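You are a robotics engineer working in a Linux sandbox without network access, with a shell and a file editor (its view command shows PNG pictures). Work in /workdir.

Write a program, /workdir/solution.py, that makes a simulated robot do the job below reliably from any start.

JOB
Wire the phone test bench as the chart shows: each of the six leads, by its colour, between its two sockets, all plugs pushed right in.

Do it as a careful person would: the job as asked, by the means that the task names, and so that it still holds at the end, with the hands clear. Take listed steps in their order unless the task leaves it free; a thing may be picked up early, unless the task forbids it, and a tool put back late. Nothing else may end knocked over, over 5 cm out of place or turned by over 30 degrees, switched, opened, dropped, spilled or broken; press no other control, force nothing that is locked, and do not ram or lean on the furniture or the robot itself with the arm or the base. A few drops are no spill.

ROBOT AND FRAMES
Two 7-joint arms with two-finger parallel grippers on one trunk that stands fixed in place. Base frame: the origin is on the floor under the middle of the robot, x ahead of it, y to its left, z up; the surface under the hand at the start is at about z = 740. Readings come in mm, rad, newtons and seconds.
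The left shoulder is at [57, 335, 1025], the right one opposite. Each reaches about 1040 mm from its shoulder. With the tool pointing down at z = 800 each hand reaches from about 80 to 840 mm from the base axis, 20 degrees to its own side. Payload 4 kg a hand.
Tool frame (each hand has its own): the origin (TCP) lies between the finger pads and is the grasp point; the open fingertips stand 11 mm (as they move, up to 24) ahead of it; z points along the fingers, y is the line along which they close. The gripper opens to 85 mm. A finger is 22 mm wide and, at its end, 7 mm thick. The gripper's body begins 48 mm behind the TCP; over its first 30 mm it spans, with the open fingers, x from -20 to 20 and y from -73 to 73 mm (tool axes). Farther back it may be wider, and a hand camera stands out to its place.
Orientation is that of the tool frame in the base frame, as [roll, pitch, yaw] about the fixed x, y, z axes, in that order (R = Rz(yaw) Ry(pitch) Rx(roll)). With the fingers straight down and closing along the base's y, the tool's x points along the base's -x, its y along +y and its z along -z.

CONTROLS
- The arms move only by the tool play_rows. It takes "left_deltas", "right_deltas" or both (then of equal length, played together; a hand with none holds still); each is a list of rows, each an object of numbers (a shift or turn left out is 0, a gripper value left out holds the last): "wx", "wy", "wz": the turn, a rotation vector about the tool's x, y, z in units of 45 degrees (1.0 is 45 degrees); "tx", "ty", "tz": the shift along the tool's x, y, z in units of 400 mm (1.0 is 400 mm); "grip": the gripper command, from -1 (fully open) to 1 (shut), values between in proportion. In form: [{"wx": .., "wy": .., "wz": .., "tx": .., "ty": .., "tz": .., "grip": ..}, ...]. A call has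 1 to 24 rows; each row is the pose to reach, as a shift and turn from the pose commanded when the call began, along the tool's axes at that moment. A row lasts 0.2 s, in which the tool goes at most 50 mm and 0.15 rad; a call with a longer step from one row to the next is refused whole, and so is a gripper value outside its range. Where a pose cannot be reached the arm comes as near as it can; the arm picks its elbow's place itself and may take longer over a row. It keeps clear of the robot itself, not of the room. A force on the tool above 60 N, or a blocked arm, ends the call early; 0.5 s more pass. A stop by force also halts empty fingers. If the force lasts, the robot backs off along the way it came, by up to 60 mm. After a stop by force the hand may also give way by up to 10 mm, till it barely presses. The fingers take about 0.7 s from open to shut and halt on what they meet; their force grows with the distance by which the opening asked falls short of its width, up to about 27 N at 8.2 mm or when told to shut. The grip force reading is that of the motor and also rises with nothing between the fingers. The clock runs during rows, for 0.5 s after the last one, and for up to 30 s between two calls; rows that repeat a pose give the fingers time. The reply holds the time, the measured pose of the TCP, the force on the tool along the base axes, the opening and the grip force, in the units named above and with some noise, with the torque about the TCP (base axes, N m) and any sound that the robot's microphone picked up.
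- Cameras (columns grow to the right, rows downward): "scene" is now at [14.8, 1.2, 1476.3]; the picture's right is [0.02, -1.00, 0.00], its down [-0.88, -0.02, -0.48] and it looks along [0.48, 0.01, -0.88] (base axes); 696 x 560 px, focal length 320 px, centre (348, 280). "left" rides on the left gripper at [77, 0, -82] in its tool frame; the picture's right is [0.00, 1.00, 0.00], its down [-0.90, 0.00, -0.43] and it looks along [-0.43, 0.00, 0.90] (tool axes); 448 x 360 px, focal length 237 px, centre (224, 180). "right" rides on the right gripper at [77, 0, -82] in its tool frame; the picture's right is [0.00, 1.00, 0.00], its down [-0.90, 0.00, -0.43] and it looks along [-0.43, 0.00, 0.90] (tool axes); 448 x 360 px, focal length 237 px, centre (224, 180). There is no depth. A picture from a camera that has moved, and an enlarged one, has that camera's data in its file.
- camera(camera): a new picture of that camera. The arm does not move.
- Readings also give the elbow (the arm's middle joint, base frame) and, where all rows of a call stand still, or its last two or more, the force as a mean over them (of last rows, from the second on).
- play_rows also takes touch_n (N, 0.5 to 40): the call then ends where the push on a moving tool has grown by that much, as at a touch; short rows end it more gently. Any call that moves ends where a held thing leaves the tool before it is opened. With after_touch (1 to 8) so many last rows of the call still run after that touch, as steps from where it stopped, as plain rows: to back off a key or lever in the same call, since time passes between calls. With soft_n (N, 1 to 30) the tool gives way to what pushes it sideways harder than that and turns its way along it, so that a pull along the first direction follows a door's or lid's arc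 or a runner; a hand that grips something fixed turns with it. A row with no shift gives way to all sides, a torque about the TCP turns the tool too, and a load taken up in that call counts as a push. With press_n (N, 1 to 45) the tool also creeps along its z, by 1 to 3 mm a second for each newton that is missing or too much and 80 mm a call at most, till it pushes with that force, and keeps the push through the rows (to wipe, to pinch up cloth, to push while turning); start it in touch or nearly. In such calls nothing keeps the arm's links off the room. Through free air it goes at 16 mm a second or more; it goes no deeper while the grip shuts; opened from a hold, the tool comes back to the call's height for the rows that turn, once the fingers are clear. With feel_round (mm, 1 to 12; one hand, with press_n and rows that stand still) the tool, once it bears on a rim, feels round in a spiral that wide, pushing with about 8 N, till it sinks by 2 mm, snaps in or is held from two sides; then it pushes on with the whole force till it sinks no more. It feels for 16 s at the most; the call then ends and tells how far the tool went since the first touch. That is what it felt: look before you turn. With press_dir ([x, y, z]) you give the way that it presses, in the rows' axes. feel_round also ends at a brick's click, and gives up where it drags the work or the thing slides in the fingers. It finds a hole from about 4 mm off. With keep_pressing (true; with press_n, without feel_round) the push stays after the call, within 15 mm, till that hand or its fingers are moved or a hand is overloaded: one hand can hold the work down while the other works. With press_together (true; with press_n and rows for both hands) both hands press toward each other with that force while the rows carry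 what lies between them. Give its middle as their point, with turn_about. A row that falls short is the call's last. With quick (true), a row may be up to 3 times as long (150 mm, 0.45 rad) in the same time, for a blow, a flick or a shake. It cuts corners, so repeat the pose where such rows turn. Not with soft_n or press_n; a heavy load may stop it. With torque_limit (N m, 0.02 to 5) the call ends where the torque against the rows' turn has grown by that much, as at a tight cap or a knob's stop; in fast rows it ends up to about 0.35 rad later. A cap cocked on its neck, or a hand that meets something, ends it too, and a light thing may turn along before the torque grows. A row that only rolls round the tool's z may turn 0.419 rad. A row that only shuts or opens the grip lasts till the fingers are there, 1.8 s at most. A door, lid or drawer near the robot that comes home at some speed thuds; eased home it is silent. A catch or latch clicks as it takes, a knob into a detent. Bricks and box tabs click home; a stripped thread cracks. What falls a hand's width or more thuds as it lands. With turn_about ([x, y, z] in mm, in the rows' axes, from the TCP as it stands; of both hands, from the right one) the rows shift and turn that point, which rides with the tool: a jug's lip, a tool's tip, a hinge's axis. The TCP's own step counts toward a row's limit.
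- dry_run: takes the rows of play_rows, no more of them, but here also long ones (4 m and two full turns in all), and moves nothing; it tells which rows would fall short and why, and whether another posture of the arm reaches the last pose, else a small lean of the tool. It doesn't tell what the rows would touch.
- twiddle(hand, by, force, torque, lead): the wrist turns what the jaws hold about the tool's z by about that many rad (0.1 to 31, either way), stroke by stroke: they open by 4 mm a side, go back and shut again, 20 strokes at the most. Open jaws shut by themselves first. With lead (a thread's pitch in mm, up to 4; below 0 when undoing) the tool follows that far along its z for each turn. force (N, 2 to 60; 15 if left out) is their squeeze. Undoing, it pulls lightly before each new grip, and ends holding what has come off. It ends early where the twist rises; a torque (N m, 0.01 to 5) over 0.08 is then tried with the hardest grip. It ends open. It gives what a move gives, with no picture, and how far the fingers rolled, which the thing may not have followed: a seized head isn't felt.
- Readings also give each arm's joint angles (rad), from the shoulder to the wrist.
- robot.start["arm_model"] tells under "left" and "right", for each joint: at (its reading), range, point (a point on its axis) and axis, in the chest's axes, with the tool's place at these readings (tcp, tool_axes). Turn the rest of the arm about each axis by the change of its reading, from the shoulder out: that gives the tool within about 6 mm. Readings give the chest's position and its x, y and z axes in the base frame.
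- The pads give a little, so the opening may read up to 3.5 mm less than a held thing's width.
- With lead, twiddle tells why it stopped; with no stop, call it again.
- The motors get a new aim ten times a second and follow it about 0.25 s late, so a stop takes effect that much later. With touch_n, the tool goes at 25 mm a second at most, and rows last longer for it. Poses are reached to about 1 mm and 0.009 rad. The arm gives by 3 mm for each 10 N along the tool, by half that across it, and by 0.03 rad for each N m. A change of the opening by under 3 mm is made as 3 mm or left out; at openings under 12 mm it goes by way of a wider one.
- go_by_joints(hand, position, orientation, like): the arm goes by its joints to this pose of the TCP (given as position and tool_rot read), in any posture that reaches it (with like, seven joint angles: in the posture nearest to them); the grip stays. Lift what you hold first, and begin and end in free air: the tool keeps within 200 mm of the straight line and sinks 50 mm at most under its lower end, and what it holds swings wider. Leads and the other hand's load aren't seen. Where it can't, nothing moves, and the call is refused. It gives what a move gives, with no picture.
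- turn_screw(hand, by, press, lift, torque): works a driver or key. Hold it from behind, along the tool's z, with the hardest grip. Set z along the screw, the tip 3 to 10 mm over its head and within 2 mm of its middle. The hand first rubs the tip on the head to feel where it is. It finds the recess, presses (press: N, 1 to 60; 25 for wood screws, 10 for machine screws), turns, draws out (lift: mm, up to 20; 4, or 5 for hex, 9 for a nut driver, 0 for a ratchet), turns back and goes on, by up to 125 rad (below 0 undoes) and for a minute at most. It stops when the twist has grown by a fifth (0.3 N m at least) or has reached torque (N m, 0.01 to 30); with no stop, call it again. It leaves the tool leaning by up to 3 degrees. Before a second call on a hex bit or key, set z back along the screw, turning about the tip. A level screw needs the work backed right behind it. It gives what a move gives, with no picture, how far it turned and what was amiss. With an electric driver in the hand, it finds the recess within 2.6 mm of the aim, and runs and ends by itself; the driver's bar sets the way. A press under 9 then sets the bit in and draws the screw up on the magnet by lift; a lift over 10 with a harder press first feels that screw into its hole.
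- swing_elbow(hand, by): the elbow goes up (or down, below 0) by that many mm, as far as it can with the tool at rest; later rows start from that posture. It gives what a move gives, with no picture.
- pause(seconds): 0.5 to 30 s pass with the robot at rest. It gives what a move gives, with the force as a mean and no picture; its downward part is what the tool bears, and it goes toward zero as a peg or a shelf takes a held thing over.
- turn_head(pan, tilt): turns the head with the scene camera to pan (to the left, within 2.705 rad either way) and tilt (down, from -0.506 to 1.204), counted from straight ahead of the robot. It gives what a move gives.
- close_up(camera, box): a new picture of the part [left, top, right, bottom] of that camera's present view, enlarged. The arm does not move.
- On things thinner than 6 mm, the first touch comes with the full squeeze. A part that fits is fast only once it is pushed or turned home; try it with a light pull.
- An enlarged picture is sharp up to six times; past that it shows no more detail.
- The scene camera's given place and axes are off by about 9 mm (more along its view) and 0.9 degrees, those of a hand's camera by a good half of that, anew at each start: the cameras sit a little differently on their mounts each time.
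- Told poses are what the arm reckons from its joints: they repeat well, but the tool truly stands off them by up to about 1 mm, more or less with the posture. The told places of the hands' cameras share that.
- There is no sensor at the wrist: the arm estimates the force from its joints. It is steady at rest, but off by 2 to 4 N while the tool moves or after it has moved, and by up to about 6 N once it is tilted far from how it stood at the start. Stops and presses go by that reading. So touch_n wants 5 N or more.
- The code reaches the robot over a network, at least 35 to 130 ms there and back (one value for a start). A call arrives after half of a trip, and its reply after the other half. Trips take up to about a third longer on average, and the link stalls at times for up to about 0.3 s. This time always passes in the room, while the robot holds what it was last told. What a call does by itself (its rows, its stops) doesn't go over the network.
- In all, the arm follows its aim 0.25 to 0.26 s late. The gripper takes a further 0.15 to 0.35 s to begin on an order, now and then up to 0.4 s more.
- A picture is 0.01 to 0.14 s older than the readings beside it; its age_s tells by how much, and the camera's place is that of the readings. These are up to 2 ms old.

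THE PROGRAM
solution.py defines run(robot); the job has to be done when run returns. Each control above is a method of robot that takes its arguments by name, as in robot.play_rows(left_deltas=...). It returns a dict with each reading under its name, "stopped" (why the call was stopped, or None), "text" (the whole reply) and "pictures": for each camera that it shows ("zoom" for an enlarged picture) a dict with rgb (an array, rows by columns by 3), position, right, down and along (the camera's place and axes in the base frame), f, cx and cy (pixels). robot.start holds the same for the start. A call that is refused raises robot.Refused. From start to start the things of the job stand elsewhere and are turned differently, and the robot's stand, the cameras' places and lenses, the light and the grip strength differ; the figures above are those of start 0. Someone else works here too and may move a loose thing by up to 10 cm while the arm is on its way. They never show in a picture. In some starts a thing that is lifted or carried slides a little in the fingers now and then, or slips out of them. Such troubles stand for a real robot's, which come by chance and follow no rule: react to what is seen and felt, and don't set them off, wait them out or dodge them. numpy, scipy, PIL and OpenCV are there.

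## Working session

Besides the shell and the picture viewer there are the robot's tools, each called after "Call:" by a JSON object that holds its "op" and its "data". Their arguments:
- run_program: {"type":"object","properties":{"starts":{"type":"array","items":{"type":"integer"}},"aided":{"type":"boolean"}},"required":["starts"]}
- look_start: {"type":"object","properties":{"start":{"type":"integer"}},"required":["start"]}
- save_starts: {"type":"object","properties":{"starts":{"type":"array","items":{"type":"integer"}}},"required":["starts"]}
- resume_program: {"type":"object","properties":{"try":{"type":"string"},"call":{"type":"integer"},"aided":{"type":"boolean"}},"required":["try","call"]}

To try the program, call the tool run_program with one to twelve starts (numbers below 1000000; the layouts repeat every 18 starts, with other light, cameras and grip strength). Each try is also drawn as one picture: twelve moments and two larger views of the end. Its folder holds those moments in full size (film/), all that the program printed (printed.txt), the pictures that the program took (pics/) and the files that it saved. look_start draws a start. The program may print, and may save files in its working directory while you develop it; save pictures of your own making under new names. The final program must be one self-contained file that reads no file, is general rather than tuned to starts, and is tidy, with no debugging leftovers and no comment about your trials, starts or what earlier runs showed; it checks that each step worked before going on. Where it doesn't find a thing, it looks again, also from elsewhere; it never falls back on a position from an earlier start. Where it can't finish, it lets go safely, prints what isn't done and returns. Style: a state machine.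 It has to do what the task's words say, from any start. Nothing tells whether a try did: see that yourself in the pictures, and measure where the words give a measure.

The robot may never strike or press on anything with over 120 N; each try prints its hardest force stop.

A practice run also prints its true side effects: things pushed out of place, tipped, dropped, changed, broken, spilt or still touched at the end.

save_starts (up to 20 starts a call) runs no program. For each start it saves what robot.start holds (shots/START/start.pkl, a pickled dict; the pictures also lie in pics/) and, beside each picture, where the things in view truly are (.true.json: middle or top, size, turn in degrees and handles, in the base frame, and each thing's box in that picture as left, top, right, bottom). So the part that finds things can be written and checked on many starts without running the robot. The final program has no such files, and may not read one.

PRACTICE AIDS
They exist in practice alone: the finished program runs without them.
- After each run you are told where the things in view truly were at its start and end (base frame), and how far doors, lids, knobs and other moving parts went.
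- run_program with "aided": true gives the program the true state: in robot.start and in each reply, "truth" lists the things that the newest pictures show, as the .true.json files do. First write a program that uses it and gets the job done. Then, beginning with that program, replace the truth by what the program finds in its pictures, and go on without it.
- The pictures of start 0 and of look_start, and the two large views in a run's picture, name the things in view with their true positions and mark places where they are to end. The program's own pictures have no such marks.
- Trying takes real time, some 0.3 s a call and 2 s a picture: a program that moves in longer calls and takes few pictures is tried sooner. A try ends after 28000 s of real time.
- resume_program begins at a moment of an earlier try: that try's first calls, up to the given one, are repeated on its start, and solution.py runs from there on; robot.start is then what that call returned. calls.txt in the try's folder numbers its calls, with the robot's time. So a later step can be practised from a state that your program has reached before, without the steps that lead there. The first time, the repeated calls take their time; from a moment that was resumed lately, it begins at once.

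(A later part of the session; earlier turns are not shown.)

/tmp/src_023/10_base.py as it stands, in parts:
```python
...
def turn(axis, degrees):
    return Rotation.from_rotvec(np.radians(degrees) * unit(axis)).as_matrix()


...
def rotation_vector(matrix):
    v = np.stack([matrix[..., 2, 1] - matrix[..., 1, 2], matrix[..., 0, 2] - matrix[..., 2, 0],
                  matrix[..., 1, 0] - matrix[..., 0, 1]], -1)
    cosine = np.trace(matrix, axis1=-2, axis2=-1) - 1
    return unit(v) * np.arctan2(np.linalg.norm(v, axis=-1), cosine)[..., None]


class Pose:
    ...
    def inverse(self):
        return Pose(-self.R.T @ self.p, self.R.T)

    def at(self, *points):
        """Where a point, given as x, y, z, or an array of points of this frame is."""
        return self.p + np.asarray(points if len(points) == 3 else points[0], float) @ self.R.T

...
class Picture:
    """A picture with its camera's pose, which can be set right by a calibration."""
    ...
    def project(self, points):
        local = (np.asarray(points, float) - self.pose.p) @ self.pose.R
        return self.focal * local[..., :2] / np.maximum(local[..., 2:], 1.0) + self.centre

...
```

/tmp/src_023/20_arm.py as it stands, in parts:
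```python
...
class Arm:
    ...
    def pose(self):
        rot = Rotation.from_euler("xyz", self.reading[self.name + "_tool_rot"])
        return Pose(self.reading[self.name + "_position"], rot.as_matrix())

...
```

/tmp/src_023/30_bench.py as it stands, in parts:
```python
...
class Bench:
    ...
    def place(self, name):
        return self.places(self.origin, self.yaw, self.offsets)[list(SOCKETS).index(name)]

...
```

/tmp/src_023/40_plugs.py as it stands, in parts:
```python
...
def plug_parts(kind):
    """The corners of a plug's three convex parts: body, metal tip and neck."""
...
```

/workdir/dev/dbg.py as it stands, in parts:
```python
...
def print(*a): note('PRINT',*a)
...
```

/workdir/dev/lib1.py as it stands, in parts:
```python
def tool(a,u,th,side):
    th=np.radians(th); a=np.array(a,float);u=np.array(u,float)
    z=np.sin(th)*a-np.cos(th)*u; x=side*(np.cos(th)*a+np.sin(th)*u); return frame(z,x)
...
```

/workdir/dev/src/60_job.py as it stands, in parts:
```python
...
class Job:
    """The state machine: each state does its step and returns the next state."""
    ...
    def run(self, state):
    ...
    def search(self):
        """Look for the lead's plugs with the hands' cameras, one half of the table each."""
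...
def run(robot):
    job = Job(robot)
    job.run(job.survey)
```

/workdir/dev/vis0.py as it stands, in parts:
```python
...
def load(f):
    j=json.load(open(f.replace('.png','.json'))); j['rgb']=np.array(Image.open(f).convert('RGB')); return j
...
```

```bash
cd /workdir/dev && cat > t38.py <<'EOF'
import glob,re
for f in sorted(glob.glob('/workdir/runs/0*/notes.txt')):
    L=open(f).read().split('\n'); cur=None
    for i,l in enumerate(L):
        if l.startswith('== ') : cur=l
        m=re.match(r'  grip (\d+) (\S+) (\S+)',l)
        if m and cur and not re.search('white|blue',cur) and float(m.group(3))>11.7:
            j=i+1; out=[]
            while j<len(L) and not L[j].startswith('==') : 
                if re.match(r'  (hold|rim|found|tilt|socket)|TROUBLE',L[j]): out.append(re.sub(r'\s+',' ',L[j])[:34])
                j+=1
            print(f.split('/')[-2],cur[:40],L[i-1][:60],'gap',m.group(3),'pokes',sum(x.startswith('  poke') for x in L[i:j]),'\n    ',out)
EOF
python3 t38.py
```

```text
011_start16 == red meter in left 37 1.8 [-145.74   9   fine [415.12  44.81 745.18] [-0.61 -0.79 -0.  ] 0.74 moved gap 13.0 pokes 10 
     [' hold [ 0.61 0.92 -0.12 -0.06 -0.2', ' hold [ 0.03 -0.84 0.06 -0. 0.02 0', ' hold [-0.01 -0.02 -0.03 0.01 0.01', ' socket [ 0.92 0.09 -0. ] 0.91']
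011_start16 == green earth point left 45 1.9 [-185.2   fine [373.38 226.29 745.84] [-0.84  0.55 -0.02] 0.76 moved gap 13.0 pokes 10 
     [' hold [ 0.37 -0.37 0.02 -0. 0.02 0', ' hold [-0.19 1.09 -0.1 -0.02 -0.08', ' hold [-0.11 -0.06 0.01 0.06 0.17 ', ' socket [ 0.91 0.28 -0. ] 0.69']
012_start16 == red meter in left 37 1.8 [-145.7   10   fine [-145.26  100.85    5.68] [-0.    0.25  0.97] 0.88 mo gap 13.0 pokes 10 
     [' hold [ 0.21 0.22 -0.01 -0.03 -0.0', ' hold [ 0.06 -0.73 0.06 0.03 -0.06', ' socket [ 0.24 -0.18 0. ] 0.95', ' rim -0.52 [-3.3 2.8 8.3]', ' hold [ 0.86 0.79 -0.06 -0. 0.06 0', 'TROUBLE the left arm did not arriv', 'TROUBLE the left arm did not arriv', 'TROUBLE the left arm did not arriv']
012_start16 == green earth point left 45 1.9 [-187.1   fine [-187.48  273.25    6.42] [-0.01  0.71  0.71] 0.84 mo gap 13.0 pokes 4 
     [' hold [ 0.48 0.5 -0.05 -0.06 -0.21', ' hold [-0.12 0.2 -0.04 -0.04 -0.16', ' socket [ 0.31 0.15 -0. ] 0.77', ' rim -0.52 [-2.8 -0.2 9.6]', ' hold [-0.08 -0.28 0.01 0. 0.04 0.', 'TROUBLE the left arm did not arriv', 'TROUBLE the left arm did not arriv']
013_start7 == red supply plus left 45 1.6 [-121.58    fine [-120.56  186.2     6.21] [0.01 0.73 0.69] 0.8 moved  gap 12.7 pokes 2 
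     [' hold [-0.35 -0.33 0.05 -0.08 -0.0', ' hold [-0.07 0.54 -0.05 -0.02 -0.0', ' socket [ 0.35 -0.17 0. ] 0.76', ' rim 0.18 [0.2 1. 5. ]', ' hold [ 0.74 0.4 -0.04 -0.01 -0.06']
014_start10 == black supply minus left 37 2.4 [-91.8   fine [-90.98 303.75   6.53] [-0.   -0.22  0.98] 0.68 moved gap 12.8 pokes 2 
     [' hold [ 0.3 0.93 -0.07 -0. 0.06 0.', ' hold [ 0.02 0.16 -0.02 -0.01 -0.0', ' socket [ 0.96 -0.64 0. ] 0.94', ' rim 0.75 [-5.8 2.1 8.3]', ' hold [ 0.11 0.02 0. 0. -0.03 -0.0']
014_start13 == black supply minus left 45 1.7 [-190.   fine [-190.53  275.55    7.48] [-0.01  0.86  0.51] 0.66 mo gap 12.7 pokes 4 
     [' hold [ 1.27 -0.47 0.05 -0. -0.02 ', ' hold [-0.4 1.17 -0.1 -0.02 -0.12 ', ' socket [0.15 0.39 0. ] 0.95', ' rim 0.74 [-1. -1.4 5. ]', ' hold [ 0.9 0.11 -0. -0.01 -0.04 -']
014_start15 == black supply minus left 45 1.9 [-227.   fine [-228.    263.16    5.6 ] [-0.01  0.06  1.  ] 0.74 mo gap 12.8 pokes 4 
     [' hold [ 0.58 0.25 -0.05 -0.01 0.02', ' hold [-0.07 0.16 -0.05 0.02 0.07 ', ' socket [-0.1 0.74 -0. ] 0.95', ' rim -0.77 [-0.5 -0.3 3.5]', ' hold [-0.03 -0.8 0.08 0.02 -0.03 ']
014_start16 == black phone minus right 45 2.0 [-219.   fine [-219.93 -313.11    5.76] [-0.04  0.31  0.95] 0.63 mo gap 13.0 pokes 2 
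     [' hold [ 0.07 0.48 -0.04 0.01 0. 0.', ' hold [ 0.14 0.05 0.02 0.02 -0.01 ', ' socket [ 0.67 -1.22 -0. ] 0.95', ' rim 0.34 [-2.9 0.9 8.7]', ' hold [-0. -0.45 0.05 0.01 0.06 0.']
014_start7 == black supply minus right 45 1.5 [-239   fine [-237.42  256.72    5.83] [-0.    0.23  0.97] 0.67 mo gap 12.7 pokes 2 
     [' hold [ 1.56 -0.86 0.07 -0.01 -0.0', ' hold [ 0.08 -0.27 0. -0.03 -0.07 ', ' socket [ 1.11 -0.9 0. ] 0.95', ' rim 0.97 [-5.1 0.9 7.2]', ' hold [-0.31 -0.01 -0.04 -0.02 -0.']
014_start8 == yellow meter out right 30 2.7 [-83.49   fine [-83.44 103.34   5.45] [ 0.   -0.14  0.99] 0.81 moved gap 12.8 pokes 2 
     [' hold [ 1.15 0.02 -0.02 -0. -0.06 ', ' hold [ 0.19 -0.16 -0.02 0.02 -0.0', ' socket [-0.23 -0.41 -0. ] 0.94', ' rim -0.01 [-3. -0.4 7.5]', ' hold [-0.15 0.27 -0.03 -0.02 -0. ']
014_start8 == green supply earth left 37 2.3 [-155.   fine [-156.8   166.54    5.8 ] [-0.3   0.42  0.85] 0.78 mo gap 12.8 pokes 2 
     [' hold [ 0.9 -0.06 0.01 -0.01 -0.21', ' hold [-0.01 -0.01 -0. -0.01 -0. 0', ' socket [ 1.06 -0.36 0. ] 0.95', ' rim 0.52 [2. 0. 6.4]', ' hold [ 0.56 0.47 -0.05 -0.01 -0.0']
014_start8 == black phone minus left 45 1.5 [-198.5   fine [-195.84 -317.6     5.92] [-0.    0.19  0.98] 0.69 mo gap 12.8 pokes 0 
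     [' hold [ 0.73 -0.21 0.03 -0. -0.03 ', 'TROUBLE the left arm did not arriv']
014_start8 == black phone minus left 45 1.6 [-195.6   fine [-194.95 -317.21    6.04] [-0.01  0.44  0.9 ] 0.72 mo gap 12.8 pokes 0 
     [' hold [ 0.73 0.5 -0.05 -0. 0.16 0.', 'TROUBLE the left arm did not arriv']
014_start8 == black phone minus left 45 1.7 [-196.8   fine [-194.28 -317.62    5.34] [-0.06  0.39  0.92] 0.58 mo gap 12.8 pokes 0 
     [' hold [ 0.66 0.39 -0.04 -0.02 -0.0', 'TROUBLE the left arm did not arriv']
016_start13 == black phone minus right 45 1.8 [-218.   fine [-218.6  -312.11    7.18] [-0.03  0.24  0.97] 0.61 mo gap 12.7 pokes 2 
     [' hold [-0.88 0.53 -0.01 -0.02 -0. ', ' hold [-0.17 0.94 -0.01 -0.05 -0.0', ' socket [ 0.64 0.15 -0. ] 0.96', ' rim 1.62 [-3. 1.1 7.3]', ' hold [ 0.08 0.57 -0.01 -0. -0.01 ']
016_start16 == black phone minus right 45 2.0 [-219.   fine [-219.34 -312.75    6.16] [-0.03  0.32  0.95] 0.67 mo gap 13.0 pokes 2 
     [' hold [ 0.13 0.5 -0.01 0.07 -0. 0.', ' hold [-0.2 0.4 0.01 -0. -0. 0.02]', ' socket [ 0.34 0.19 -0. ] 0.96', ' rim -0.2 [0.3 1.9 5.6]', ' hold [-0.03 0.15 0.01 -0.01 0. -0']
016_start3 == red meter in left 37 1.8 [-120.32   1 PRINT    stopped 113 play_rows stopped in row 7 (left hand): gap 12.9 pokes 4 
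     [' hold [ 0.86 -0.12 -0. -0. 0. 0.02', ' hold [-0.06 0.77 -0.01 -0. -0.02 ', ' socket [-0.09 1.4 0. ] 0.95', ' rim -0.31 [2. 1.2 4.6]', ' hold [-3.89 -0.75 0. 0.02 -0. 0.1']
016_start3 == yellow phone plus right 45 1.7 [ -37.   fine [ -36.77 -173.52    6.03] [0.01 0.73 0.69] 0.92 moved gap 12.9 pokes 2 
     [' hold [-1.24 0.22 -0.02 -0.04 -0.0', ' hold [-3.49 0.39 -0. -0.03 -0. -0', ' socket [-0.71 -0.23 -0. ] 0.96', ' rim 4.13 [-1.1 -1.5 5.6]', ' hold [ 0.39 0.1 0. -0. -0. -0.05]']
016_start5 == red meter in left 45 1.2 [-127.75   -   fine [-128.13   -8.02    5.03] [0.   0.13 0.99] 0.71 moved gap 12.8 pokes 2 
     [' hold [ 0.79 -0.34 0.02 0.01 0. 0.', ' hold [ 0.18 -0.95 0.01 0.02 -0. 0', ' socket [ 1.5 0.03 -0. ] 0.93', ' rim 0.01 [-1.9 0.7 8. ]', ' hold [-4.76 -1.22 -0.01 0.02 -0.0']
016_start5 == green supply earth left 30 2.7 [-127.   fine [-129.1   154.55    5.43] [-0.29  0.67  0.69] 0.83 mo gap 12.8 pokes 2 
     [' hold [ 0.52 -0.69 0.01 -0. 0. -0.', ' hold [ 0.22 -0.02 -0.01 -0.02 -0.', ' socket [1.57 0.03 0. ] 0.96', ' rim -0.2 [-3.3 0.4 7.7]', ' hold [-0.12 0.23 0. -0.01 -0. -0.']
016_start5 == black phone minus right 45 2.4 [-208.   fine [-206.76 -313.27    5.99] [-0.02  0.31  0.95] 0.66 mo gap 12.8 pokes 7 
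     [' hold [ 0.1 0.33 0. -0.01 0. -0.06', ' hold [ 0.67 -0.15 0. -0. 0. -0.12', ' socket [-0.99 -1.21 0. ] 0.94', ' rim 0.26 [-1. 1.1 7. ]', ' hold [-0.3 0.31 -0. -0.01 0. -0.0']
017_start18 == black supply minus right 45 1.4 [-195   fine [-197.12  267.04    6.44] [-0.    0.51  0.86] 0.6 mov gap 12.7 pokes 2 
     [' hold [ 1.74 0.26 -0.01 0. -0. -0.', ' hold [ 0.03 1.08 0.02 -0.02 -0.02', ' socket [-0.69 -0.02 -0. ] 0.97', ' rim 0.58 [-3.4 -0.3 5.8]', ' found 0 0.0 -0.0']
017_start19 == red meter in left 37 1.8 [-104.6        fine [-105.27    6.65    4.29] [-0.11  0.34  0.94] 0.87 mo gap 12.4 pokes 2 
     [' hold [ 1.48 -0.18 -0.01 0.01 -0. ', ' hold [-0. 0.93 0.01 -0.02 -0.01 -', ' socket [ 1.03 -0.01 -0. ] 0.95', ' rim -0.29 [-0.7 -1.7 4.7]', ' found 0 0.0 -0.7']
017_start19 == green supply earth left 30 2.6 [-113.   fine [-115.55  142.65    4.6 ] [-0.22  0.2   0.95] 0.71 mo gap 12.8 pokes 2 
     [' hold [ 0.92 0.4 -0.04 -0.02 -0. -', ' hold [-0.22 -0.14 -0. -0.01 -0.01', ' socket [ 1.04 -0.21 -0. ] 0.96', ' rim -0.41 [-1.9 -0.6 4.5]', ' found 0 0.0 -2.0', ' tilt -1.3 11.4 10.8 [2. 1.4 6.8]']
017_start20 == yellow phone plus right 37 1.8 [-132.   fine [-132.66 -272.83    5.84] [-0.01  0.7   0.72] 0.93 mo gap 12.9 pokes 2 
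     [' hold [-0.23 1.03 -0.02 -0. -0.01 ', ' hold [ 0.17 0.48 -0.02 -0.03 -0.0', ' socket [-1.05 0.34 -0. ] 0.96', ' rim -0.59 [-0.5 0.2 2.8]', ' found 0 0.0 -1.1']
017_start20 == black supply minus left 45 1.6 [-210.   fine [-211.14  267.87    6.72] [-0.02  0.19  0.98] 0.61 mo gap 12.9 pokes 2 
     [' hold [-0.03 -0.16 -0.02 -0. -0.02', ' hold [ 0.18 -0.1 -0.01 0. -0. -0.', ' socket [ 0.4 -0.82 0. ] 0.96', ' rim 0.31 [-0.8 1.4 3.4]', ' found 0 0.0 0.0', ' hold [-5.25 0.02 -0. -0. 0. -0.08', 'TROUBLE the black plug has slid ba']
017_start20 == green earth point left 45 1.4 [-81.48   fine [-80.84 432.62   5.17] [-0.3   0.66  0.69] 0.74 moved gap 12.9 pokes 3 
     [' hold [-0.02 0.22 -0.01 -0. -0.01 ', ' hold [ 0.24 -0.06 -0.02 -0. -0.02', ' socket [ 0.47 -0.82 -0. ] 0.74', ' rim 0.06 [-0.5 -0.9 7.3]', ' found -1.5 0.0 -2.5', ' tilt -2.2 11.4 10.8 [-0.7 -0.1 6.']
017_start26 == green supply earth left 45 1.7 [-149.   fine [-151.81  167.97    6.66] [-0.38  0.71  0.58] 0.85 mo gap 13.2 pokes 5 
     [' hold [ 2.31 0.52 0.02 0.01 -0. -0', ' hold [ 0.05 -0.08 0.02 0.01 0. 0.', ' socket [-0.31 0.54 -0. ] 0.96', ' rim -0.15 [2.5 0.7 9.7]', ' found -3.0 0.0 -4.3', ' tilt -5.8 11.6 10.4 [-2.3 1.7 5.9']
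017_start26 == black phone minus left 45 1.6 [-196.4   fine [-198.71 -319.87    6.46] [-0.01  0.2   0.98] 0.63 mo gap 12.7 pokes 2 
     [' hold [ 0.55 0.32 0.02 0.04 0. -0.', ' hold [ 0.24 -0.14 -0. 0.04 -0. 0.', ' socket [-0.47 0.25 0. ] 0.95', ' rim 0.57 [2.4 0.9 7.1]', ' found 0 0.0 -1.0']
017_start27 == red meter in left 45 1.3 [-139.12   1   fine [-138.55   10.92    7.38] [0.02 0.69 0.73] 0.82 moved gap 12.8 pokes 2 
     [' hold [ 0.28 -0.22 0.01 0.01 0. -0', ' hold [ 0.73 0.09 -0.03 -0.01 -0.0', ' socket [ 0.29 -0.4 0. ] 0.94', ' rim 0.05 [-0.5 -1.2 5.3]', ' found 0 0.0 -0.6']
017_start27 == black supply minus right 45 1.3 [-199   fine [-199.54  272.9     6.46] [0.01 0.68 0.73] 0.77 moved gap 12.8 pokes 2 
     [' hold [ 0.75 0.71 0.01 -0.01 -0. 0', ' hold [ 0.69 -0.17 -0.04 -0. -0.03', ' socket [-0.33 0.2 0. ] 0.97', ' rim -0.7 [ 1.1 -2.2 3.4]', ' found 0 0.0 -0.7']
020_start24 == red meter in left 37 1.8 [-120.68   5   fine [-120.47   54.92    5.34] [-0.04  0.26  0.97] 0.84 mo gap 12.2 pokes 2 
     [' hold [ 0.67 0.15 -0. 0. -0.01 0.1', ' hold [-0.03 -0.43 -0.01 -0. -0.01', ' socket [ 0.94 -0.57 0. ] 0.91', ' rim -0.36 [-1.8 1.7 1.6]', ' found 0 0.0 -0.5']
020_start24 == black phone minus right 45 1.8 [-194.   fine [-194.62 -303.15    4.48] [-0.02  0.14  0.99] 0.69 mo gap 12.9 pokes 2 
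     [' hold [ 2.09 0.11 0.05 -0.01 0.02 ', ' hold [ 0.05 0.02 0.03 -0.01 0.01 ', ' socket [-1.54 0.36 -0. ] 0.96', ' rim -0.8 [-0.6 -1.9 5. ]', ' found 0 0.0 -1.2']
020_start25 == yellow meter out right 45 1.4 [-138.1   fine [-138.52   47.21    6.37] [-0.    0.83  0.55] 0.9 mov gap 13.2 pokes 3 
     [' hold [ 6.99 0.54 -0.01 0.01 -0. 0', ' hold [-0.77 -0.12 -0.02 0.04 -0. ', ' socket [0.21 0.59 0. ] 0.97', ' rim 1.34 [-0.6 -1.6 2. ]', ' found -1.5 0.0 -1.9', ' tilt -1.1 11.6 11.1 [ 0.1 -0.1 4.', ' hold [-0.08 0.55 -0.05 0.02 0.01 ', ' hold [-2.43 0.13 0.03 0.01 0.01 -']
020_start25 == black supply minus right 45 1.4 [-238   fine [-237.3   257.34    5.18] [0.   0.68 0.73] 0.8 moved  gap 12.9 pokes 2 
     [' hold [ 0.2 0.8 -0.01 0.05 -0.03 -', ' hold [-0.18 0.01 0.03 0.02 -0. 0.', ' socket [ 0.75 -0.06 -0. ] 0.96', ' rim 0.37 [-2.9 -3.6 0.6]', ' found 0 0.0 -1.8']
020_start29 == red meter in left 45 1.3 [-146.37   1   fine [-147.88   13.94    6.05] [0.   0.68 0.73] 0.83 moved gap 12.7 pokes 2 
     [' hold [ 0.73 -0.09 -0.01 -0. -0.02', ' hold [ 0.49 -0.96 -0.01 0.06 0.01', ' socket [1.07 1.21 0. ] 0.95', ' rim -0.62 [-0.2 -2.2 4.8]', ' found 0 0.0 -0.8']
020_start29 == black supply minus left 53 2.2 [-229.   fine [-227.56  263.79    6.55] [-0.02  0.23  0.97] 0.64 mo gap 12.7 pokes 2 
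     [' hold [ 1. -0.03 -0.01 0.01 0. 0.0', ' hold [ 0.03 -1.18 0.03 0.06 0.01 ', ' socket [ 0.51 0.4 -0. ] 0.96', ' rim -0.34 [0.1 1.1 4.9]', ' found 0 0.0 -1.1']
020_start32 == black supply minus right 45 1.6 [-206   fine [-205.78  271.68    7.1 ] [-0.01  0.26  0.96] 0.68 mo gap 13.0 pokes 2 
     [' hold [ 1.93 0.04 -0.04 -0. -0.01 ', ' hold [-0.07 0.36 -0.02 0. -0.03 0', ' socket [0.45 0. 0. ] 0.96', ' rim -0.13 [0.4 0. 6.7]', ' found 0 0.0 -1.0']
020_start33 == black supply minus left 53 2.1 [-223.   fine [-222.51  264.34    5.08] [0.   0.68 0.74] 0.65 moved gap 12.8 pokes 2 
     [' hold [ 0.21 0.07 -0.02 0. -0.04 0', ' hold [ 0.19 -0.2 -0.06 -0. 0.01 0', ' socket [-0. -0.8 -0. ] 0.97', ' rim -0.66 [-1.4 -0.1 5.6]', ' found 0 0.0 -1.5']
020_start35 == red meter in left 45 1.6 [-94.6   36.   fine [-96.29  36.56   4.55] [0.   0.1  0.99] 0.84 moved [- gap 12.4 pokes 2 
     [' hold [ 0.26 0.48 0.01 -0.01 0.01 ', ' hold [ 0.75 -0.59 -0.01 0.01 -0.0', ' socket [-0.39 1.38 0. ] 0.85', ' rim -0.34 [-1.3 0.4 5.7]', ' found 0 0.0 -0.4']
021_start41 == black supply minus right 45 1.2 [-225   fine [-224.75  226.83    6.06] [0.01 0.67 0.74] 0.65 moved gap 12.9 pokes 2 
     [' hold [ 0.53 -0.46 -0. -0.04 -0. -', ' hold [-0.02 0.15 -0.03 -0.01 -0.0', ' socket [-0.35 -0.42 0. ] 0.96', ' rim 0.08 [-1.3 -2.7 8.2]', ' found 0 0.0 -1.1']
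021_start45 == red meter in left 37 1.8 [-147.34   2   fine [-147.87   27.69    5.56] [0.01 0.7  0.72] 0.84 moved gap 12.9 pokes 2 
     [' hold [ 0.54 -0.42 0.01 0.04 0. -0', ' hold [ 0.21 -0.03 0. 0.03 -0.02 -', ' socket [0.41 0.38 0. ] 0.93', ' rim -0.3 [0.9 1.4 6.5]', ' found 0 0.0 -1.4']
021_start45 == black supply minus right 45 1.6 [-147   fine [-146.53  290.      6.97] [0.   0.01 1.  ] 0.69 moved gap 12.9 pokes 2 
     [' hold [-1.76 -0.58 -0.02 0.02 -0.0', ' hold [-0.22 -0.24 0.01 0. 0.01 -0', ' socket [-0.8 -0.32 0. ] 0.96', ' rim 1.33 [ 0. -1.2 2.6]', ' found 0 0.0 -0.6']
021_start53 == red meter in left 30 2.8 [-155.75   4   fine [-156.19   40.82    5.18] [0.02 0.7  0.71] 0.85 moved gap 12.8 pokes 2 
     [' hold [ 0.48 1.16 0.01 -0.02 0. 0.', ' hold [0.19 0.11 0.02 0. 0.02 0.01', ' socket [-0.48 0.99 -0. ] 0.92', ' rim -0.14 [-1.8 0. 3.9]', ' found 0 0.0 -1.7']
021_start53 == yellow meter out right 37 1.9 [-219.7   fine [-219.53   31.65    6.77] [-0.18  0.3   0.94] 0.89 mo gap 13.2 pokes 2 
     [' hold [ 0.71 -0.19 -0.02 0.01 -0.0', ' hold [-0.01 0.07 -0.01 -0. -0. -0', ' socket [ 0.73 -0.41 0. ] 0.96', ' rim 1.3 [-2.1 -2.5 2.1]', ' found 0 0.0 -0.8', ' hold [-3.24 0.5 -0.01 -0.02 -0.01']
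021_start56 == green earth point left 30 3.4 [-137.0   fine [-136.63  368.19    5.68] [-0.02  0.52  0.85] 0.9 mov gap 12.7 pokes 2 
     [' hold [ 0.65 0.08 0.01 -0. 0.01 0.', ' hold [-0.07 -0.02 0.02 0. 0.03 -0', ' socket [0.15 0.8 0. ] 0.71', ' rim -0.35 [-1.2 -0.2 6.3]', ' found 0 0.0 -0.5', ' hold [-0.33 -0.11 0.02 0. 0.02 0.']
021_start71 == red meter in left 30 2.7 [-155.74   4   fine [-157.23   40.7     5.84] [0.01 0.69 0.73] 0.85 moved gap 12.9 pokes 2 
     [' hold [ 0.05 0.83 -0.01 -0.02 -0.0', ' hold [ 0.14 -0.02 0.03 -0. 0.02 -', ' socket [-0.22 0.2 -0. ] 0.93', ' rim -0.07 [-4.2 0.3 4. ]', ' found 0 0.0 -1.9', ' tilt -1.1 11.3 10.6 [-0.3 1. 7.4]']
022_start39 == red meter in left 45 1.2 [-158.81   3   fine [-161.45   35.43    6.14] [-0.09  0.7   0.71] 0.87 mo gap 12.8 pokes 2 
     [' hold [-0.24 0.07 -0. 0.01 0. 0.04', ' hold [ 0.65 0.46 -0.05 0.04 -0.02', ' socket [-0.59 0.76 0. ] 0.95', ' rim -0.65 [0.2 0.4 8.1]', ' found 0 0.0 -1.1']
022_start42 == red meter in left 37 2.0 [-127.41   5   fine [-127.07   53.26    8.36] [-0.01  0.18  0.98] 0.77 mo gap 12.7 pokes 2 
     [' hold [ 0.46 -0.72 -0.01 -0.01 -0.', ' hold [ 0.25 -0.85 -0.01 0.02 0. -', ' socket [ 0.68 -1.57 -0. ] 0.93', ' rim -0.22 [-1.1 2. 5.2]', ' found 0 0.0 -0.0', ' hold [ 0.2 0.28 0.01 -0.02 0.01 -']
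022_start42 == yellow meter out right 45 1.2 [-194.4   fine [-196.91   60.86    7.21] [0.01 0.71 0.71] 0.85 moved gap 12.7 pokes 2 
     [' hold [ 0.49 0.14 0. -0. -0. -0. ]', ' hold [ 0.19 0.46 -0.04 -0.02 -0.0', ' socket [-1.51 -0.5 -0. ] 0.96', ' rim -0.98 [ 1. -2.9 5.1]', ' found 0 0.0 -2.0', ' tilt -1.2 11.3 10.6 [ 1.1 -0.4 6.']
022_start50 == yellow phone plus left 45 1.2 [ -65.6   fine [ -66.01 -197.3     5.07] [-0.29  0.29  0.91] 0.87 mo gap 12.5 pokes 2 
     [' hold [ 0.25 0.18 -0. -0.01 0. 0.0', ' hold [-0.03 0.6 -0.03 -0.03 -0.01', ' socket [ 0.46 -0.19 -0. ] 0.96', ' rim -0.64 [-2.6 1.8 4.6]', ' found 0 0.0 -0.3', ' hold [-1.23 0.36 0. -0.01 0. -0.0']
022_start50 == black supply minus right 45 1.7 [-205   fine [-205.74  273.49    5.71] [0.   0.66 0.75] 0.71 moved gap 12.8 pokes 2 
     [' hold [ 0.47 0.22 -0.03 -0.04 0.01', ' hold [-0.24 0.06 0. -0.07 -0.01 -', ' socket [-0.49 0.58 0. ] 0.96', ' rim -1.27 [-2.6 1. 3.6]', ' found 0 0.0 -2.0', ' tilt -1.2 11.5 11.0 [ 1. -2.1 3.3']
022_start59 == yellow meter out right 37 2.6 [-68.32   fine [-69.28 110.52   5.78] [0.02 0.72 0.69] 0.87 moved [- gap 12.8 pokes 2 
     [' hold [-0.32 -0.42 -0.02 0.08 -0.0', ' hold [-0.04 0. -0.01 0.02 -0. 0.0', ' socket [-0.08 0.59 0. ] 0.95', ' rim -0.01 [-3.2 -2.4 6.1]', ' found 0 0.0 -0.4', ' hold [-1.57 0.25 0.01 -0.02 -0. -']
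022_start59 == red meter in left 45 1.2 [-109.96   3   fine [-109.6    40.05    5.78] [-0.    0.76  0.65] 0.75 mo gap 12.8 pokes 2 
     [' hold [ 0.17 -0.57 -0. 0.01 -0.01 ', ' hold [-0.02 -0.6 -0.01 0.01 -0. -', ' socket [ 0.79 -0.05 0. ] 0.92', ' rim -0.14 [-2.3 -0.5 7.1]', ' found 0 0.0 -0.2', ' hold [-0.75 -0. -0.01 -0.01 -0. -']
022_start59 == black supply minus right 45 1.7 [-217   fine [-219.2  -306.02    6.1 ] [-0.41 -0.12  0.9 ] 0.55 mo gap 12.8 pokes 2 
     [' hold [ 1.49 0.16 -0. -0.02 -0.01 ', ' hold [ 0.28 -0.11 0.02 -0.04 0.01', ' socket [ 0. 0.4 -0. ] 0.97', ' rim -0.06 [-2.4 -2.9 4.5]', ' found 0 0.0 -1.1']
023_start43 == black phone minus right 53 1.9 [-228.   fine [-229.47 -303.32    6.78] [-0.02  0.5   0.87] 0.62 mo gap 12.7 pokes 6 
     [' hold [-0.5 -0.12 0. -0.01 0. -0.0', ' hold [-0.03 -0.04 -0. -0.01 0. -0', ' socket [ 0.91 -0.88 0. ] 0.94', ' rim 2.58 [-1.1 0.1 7.1]', ' found 3.0 0.0 2.0', ' tilt 1.2 11.6 10.7 [-1.7 -1.9 5.3', ' hold [-2.52 0.06 -0. -0.01 -0. -0', ' hold [ 4.24 0.07 -0.01 -0.01 0. -', ' hold [-0.75 0.07 -0. -0. 0. -0.06', 'TROUBLE the black plug does not sn']
023_start43 == black phone minus right 45 1.4 [-228.   fine [-228.93 -298.51    5.74] [0.   0.36 0.93] 0.83 moved gap 12.7 pokes 4 
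     [' hold [-0.25 -0.31 0.01 -0.01 0.01', ' hold [-0.24 -0.13 0.02 -0.01 -0.0', ' socket [ 1.01 -1.08 0. ] 0.94', ' rim 2.49 [-1.9 0.8 6. ]', ' found 1.5 0.0 0.7', ' hold [-2.23 0.15 0.02 -0.01 0.01 ']
023_start47 == red meter in left 45 1.2 [-164.38   2   fine [-166.02   29.02    5.41] [0.   0.67 0.74] 0.84 moved gap 12.8 pokes 2 
     [' hold [ 0.25 0.74 -0. 0.03 -0. 0. ', ' hold [ 0.93 -0.02 -0.06 -0.04 -0.', ' socket [ 0.41 1.17 -0. ] 0.95', ' rim -0.14 [-1.2 -0.1 6.4]', ' found 0 0.0 -1.3']
023_start47 == black supply minus left 53 2.2 [-231.   fine [-231.48  261.73    5.19] [-0.02  0.33  0.94] 0.65 mo gap 12.8 pokes 2 
     [' hold [0.08 0.32 0.06 0.02 0.01 0.', ' hold [ 0.75 -0.18 -0.02 0.08 0.01', ' socket [0.39 0.77 0. ] 0.97', ' rim -0.84 [-1.3 0.4 3.9]', ' found 0 0.0 -2.3', ' tilt -1.7 11.3 10.4 [-0.1 0.5 6.5']
023_start49 == black phone minus right 45 1.3 [-220.   fine [-218.76 -309.31    3.17] [-0.01  0.28  0.96] 0.67 mo gap 12.7 pokes 3 
     [' hold [ 1. -0.12 0.01 0.01 -0.01 0', ' hold [ 0.29 -0.05 0.02 -0. 0. -0.', ' socket [-0.83 -0.21 0. ] 0.96', ' rim -0.95 [-0.3 -0.1 3.8]', ' found -1.5 0.0 -3.6', ' tilt -3.9 10.9 10.4 [-1.5 -0.3 5.']
023_start51 == black supply minus left 53 2.1 [-228.   fine [-229.54  262.11    5.34] [-0.02  0.34  0.94] 0.68 mo gap 12.9 pokes 2 
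     [' hold [-0.25 0.15 -0.01 0.02 -0. -', ' hold [ 1.47 0.4 -0.03 -0.06 0.01 ', ' socket [-0.11 0.81 -0. ] 0.97', ' rim -1.43 [-1.2 0.7 11.2]', ' found 0 0.0 -2.0', ' tilt -1.2 11.3 10.6 [0.2 2.2 7. ]']
023_start52 == black phone minus right 45 2.0 [-220.   fine [-218.48 -310.74    5.09] [-0.03  0.35  0.94] 0.62 mo gap 12.8 pokes 2 
     [' hold [-0.49 0.29 0. -0. -0. 0.09]', ' hold [ 0.76 -0.12 -0.01 0. -0.01 ', ' socket [-0.76 0.06 -0. ] 0.94', ' rim -0.7 [-0.5 -2.4 7. ]', ' found 0 0.0 -1.4']
023_start54 == black supply minus right 45 1.3 [-196   fine [-197.15  269.52    5.71] [0.01 0.65 0.76] 0.73 moved gap 12.9 pokes 2 
     [' hold [ 0. 0.19 0.01 -0.03 0. -0.0', ' hold [ 0.45 0.42 -0.02 0.02 0.01 ', ' socket [-0.19 0.01 0. ] 0.97', ' rim -0.27 [ 1.2 -0.4 6.6]', ' found 0 0.0 -1.3', ' hold [ 0.06 0.43 0.03 0.01 0.01 -']
023_start62 == yellow meter out right 30 2.7 [-83.5    fine [-83.82 105.65   6.01] [-0.    0.72  0.69] 0.88 moved gap 12.8 pokes 4 
     [' hold [ 1.46 -0.17 -0.01 0. -0. -0', ' hold [-0.09 0.03 0.03 -0.02 0.04 ', ' socket [-0.16 -0.25 -0. ] 0.94', ' rim -1.0 [ 1.6 4.1 -0.7]', ' found -1.5 0.0 -2.4', ' tilt -1.8 11.2 10.6 [ 0.6 -0.9 7.']
023_start62 == black phone minus left 45 1.6 [-197.4   fine [-198.06 -321.2     6.48] [-0.01  0.23  0.97] 0.65 mo gap 12.8 pokes 2 
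     [' hold [ 0.29 -0.29 0.02 0. -0. 0.0', ' hold [ 0.21 -0.1 -0.01 0. -0.01 0', ' socket [-0.1 -0.4 0. ] 0.95', ' rim 0.03 [-0.9 2.9 5. ]', ' found 0 0.0 -1.4']
023_start68 == black supply minus right 45 1.7 [-205   fine [-205.25  270.66    7.63] [0.02 0.49 0.87] 0.66 moved gap 12.7 pokes 18 
     [' hold [-1.78 0.01 -0.02 -0.02 -0.0', ' hold [-0. 0.16 -0. 0.02 -0. 0.05]', ' socket [-0.85 -0.22 0. ] 0.96', ' rim 1.47 [ 0.8 -0.8 6.9]', 'TROUBLE the black plug does not en']
023_start68 == black supply minus right 45 1.8 [-205   fine [-206.87  269.24    4.77] [ 0.05 -0.02  1.  ] 0.55 mo gap 12.7 pokes 15 
     [' hold [-1.99 0.66 0. -0.04 0. -0.1', ' hold [-0.26 0.29 -0.01 -0.03 -0. ', ' socket [-1.1 -0.44 0. ] 0.95', ' rim -3.0 [1.7 1.5 4.3]', 'TROUBLE the black plug does not en']
023_start77 == yellow meter out right 37 2.3 [-69.33   fine [-69.23 113.17   6.65] [0.   0.72 0.7 ] 0.92 moved [0 gap 12.8 pokes 2 
     [' hold [ 0.23 -0.35 -0.03 0.05 -0.0', ' hold [ 0.02 -0.01 -0.03 0.02 -0.0', ' socket [0.15 0.19 0. ] 0.96', ' rim 1.1 [-0.6 -1. 6.4]', ' found 0 0.0 -1.6', ' hold [-0.77 0.13 -0.02 0.03 -0.01']
023_start77 == red meter in left 45 1.3 [-104.35   2   fine [-104.87   28.76    7.18] [-0.43  0.5   0.76] 0.81 mo gap 12.8 pokes 2 
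     [' hold [-0.25 0.46 0. -0. -0. 0.02]', ' hold [ 0.9 0.54 -0.04 -0.01 -0. -', ' socket [-0.3 0.99 0. ] 0.94', ' rim 0.37 [ 0.5 -0.6 6.6]', ' found 0 0.0 -0.3']
```

```bash
cd /workdir/dev && cat dbg.py | head -70; ls *.py
```

```text
# ---- development only
import pickle as _pickle, time as _time, traceback as _tb
np.set_printoptions(precision=2, suppress=True, linewidth=200)
class Logged:
    def __init__(s, robot):
        s._r = robot; s.start = robot.start; s.Refused = robot.Refused; s.log = []; s.clock = 0; s.t0=_time.time()
    def __getattr__(s, name):
        f = getattr(s._r, name)
        def call(**k):
            try: r = f(**k)
            except s.Refused as e:
                s.log.append((name, k, 'REFUSED ' + str(e))); print('   refused', name, e); raise
            s.clock = r.get('clock', s.clock)
            rr = dict(r)
            if 'pictures' in rr:
                rr['pictures'] = {c: dict(p, rgb=cv2.imencode('.png', np.asarray(p['rgb']))[1]) for c, p in rr['pictures'].items()}
            s.log.append((name, k, rr))
            if r.get('stopped'): print('   stopped', len(s.log), name, r['stopped'])
            return r
        return call
    def save(s, **extra):
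        _pickle.dump(dict(start=s.start, log=s.log, **extra), open('log.pkl', 'wb'))
import builtins as _b
_logf = open('notes.txt', 'w')
def note(*a): _b.print(*a, file=_logf); _logf.flush()
def rel(a,b):
    d=a.inverse()@b; return np.r_[d.p,np.degrees(rotation_vector(d.R))]
def print(*a): note('PRINT',*a)
def run(robot):
    robot=Logged(robot); job=None
    try:
        job=Job(robot); job.run(job.survey); note('END',len(job.plugged),robot.clock,round(_time.time()-robot.t0),'cpu',round(_time.process_time()))
    except Exception: note(_tb.format_exc())
    finally:
        robot.save(origin=job.bench.origin,error=job.cameras.error,yaw=job.bench.yaw,offsets=job.bench.offsets,gain=job.cameras.gain)
an1.py
ba0.py
dbg.py
e1.py
e2.py
e3.py
e4.py
e5.py
e6.py
e7.py
e8.py
ep.py
film.py
hy.py
kin0.py
lib0.py
lib1.py
lint.py
mont.py
pv.py
replay.py
res.py
setup.py
sm.py
sub.py
t1.py
t10.py
t11.py
t12.py
t13.py
t14.py
t15.py
t16.py
t17.py
t18.py
t2.py
t20.py
t21.py
t22.py
t23.py
t24.py
t25.py
t26.py
t27.py
t28.py
t29.py
t3.py
t30.py
t31.py
t32.py
t33.py
t34.py
t35.py
t36.py
t37.py
t38.py
t4.py
t5.py
t6.py
t7.py
t8.py
t9.py
vis0.py
x1.py
x2.py
```

```bash
cd /workdir/dev && cat > rp.py <<'EOF'
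# replay a run through the Job up to a call; usage: exec(open('rp.py').read()); job=upto('023_start68',677)
import pickle,sys,glob,json,time,os
import traceback as _tb
NOTES=[]
def note(*a): NOTES.append(' '.join(map(str,a)))
SRC=os.environ.get('SRC','/workdir/dev/src')
for f in sorted(glob.glob(SRC+'/*.py')): exec(compile(open(f).read(),f,'exec'))
def rel(a,b):
    d=a.inverse()@b; return np.r_[d.p,np.degrees(rotation_vector(d.R))]
np.set_printoptions(precision=2,suppress=True,linewidth=200)
class Refused(Exception): pass
class Halt(BaseException): pass
class Replay:
    Refused=Refused
    def __init__(s,L,n): s.start=L['start']; s.all=L['log']; s.log=[]; s.n=n; s.clock=0
    def __getattr__(s,name):
        def call(**k):
            if len(s.log)>=s.n: raise Halt
            n,kk,r=s.all[len(s.log)]; s.log.append(0)
            if n!=name: print('diverged',len(s.log),n,name); raise Halt
            if isinstance(r,str): raise Refused(r)
            if 'pictures' in r:
                for c,p in r['pictures'].items():
                    if p['rgb'].ndim<3: p['rgb']=cv2.imdecode(p['rgb'],cv2.IMREAD_UNCHANGED)
            s.clock=r.get('clock',s.clock)
            return r
        return call
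def upto(run,n):
    L=pickle.load(open('/workdir/runs/'+run+'/log.pkl','rb')); job=Job(Replay(L,n))
    try: job.run(job.survey)
    except Halt: pass
    return job
def pic(job,i):
    c,p=list(job.robot.all[i][2]['pictures'].items())[0]
    if p['rgb'].ndim<3: p['rgb']=cv2.imdecode(p['rgb'],cv2.IMREAD_UNCHANGED)
    n,k,_=job.robot.all[i]
    return Picture(p,job.cameras.error[k['camera']])
def save(f,im): cv2.imwrite(f,np.ascontiguousarray(np.asarray(im).clip(0,255).astype(np.uint8)[...,::-1] if im.ndim==3 else np.asarray(im).clip(0,255).astype(np.uint8)))
def overlay(P,kind,pose,roll=0,pts=(),s=2):
    im=cv2.resize(P.rgb,None,fx=s,fy=s,interpolation=cv2.INTER_CUBIC).copy()
    for part in plug_parts(kind):
        h=cv2.convexHull(np.float32(P.project(pose.at(part@turn(X,roll).T))*s))
        cv2.polylines(im,[np.int32(h*16)],True,(0,255,0),1,cv2.LINE_AA,4)
    for p in pts: cv2.circle(im,tuple(np.int32(P.project(p)*s)),3,(255,0,255),-1)
    return im
EOF
cat > t39.py <<'EOF'
exec(open('rp.py').read())
job=upto('023_start68',678); H=job.handling; arm=H.arm
print(NOTES[-6:]); print(H.held.p,H.seat.p-job.bench.origin, job.cameras.error)
ims=[]
for i in (671,675,676):
    P=pic(job,i); tool=P.told@arm.mount.inverse()
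    ims.append(overlay(P,'banana',tool@H.held,H.roll,[H.seat.p,job.bench.place(H.socket)])[::-1,::-1])
P=pic(job,667); ims.append(overlay(P,'banana',H.plug.pose)[::-1,::-1])
save('/tmp/a.png',np.vstack([np.hstack(ims[:2]),np.hstack(ims[2:])]))
EOF
time python3 t39.py
```

```text
['== black supply minus right 45 1.7 [-205.58  272.32    5.5 ] 110 floor 0.8 call 659 1178.6', '  fine [-205.25  270.66    7.63] [0.02 0.49 0.87] 0.66 moved [ 0.33 -1.65  2.13] flat 7.222078502523118 0.63', '  grip 45 1.7 12.7 [ 0.31 -0.57 -0.  ] 0.5 None [ 6.15 -0.   33.35]', '  hold [-1.78  0.01 -0.02 -0.02 -0.01 -0.05] 0 12.7 [-0.6 -1.4  0.1]', '  hold [-0.    0.16 -0.    0.02 -0.    0.05] 0 12.7 [0.4 0.7 3.1]', '  socket [-0.85 -0.22  0.  ] 0.96']
[ 4.88 -0.16 32.11] [ -0.1  207.14  64.81] {'scene': array([-6.03, -1.24, 26.55,  0.  ,  0.01,  0.03]), 'left': array([ 0.78, 10.46, -0.78,  0.  , -0.  , -0.  ]), 'right': array([ 0.9 ,  3.57, -2.96,  0.01, -0.  , -0.  ])}
real	1m0.459s
user	0m59.648s
sys	0m0.464s
```

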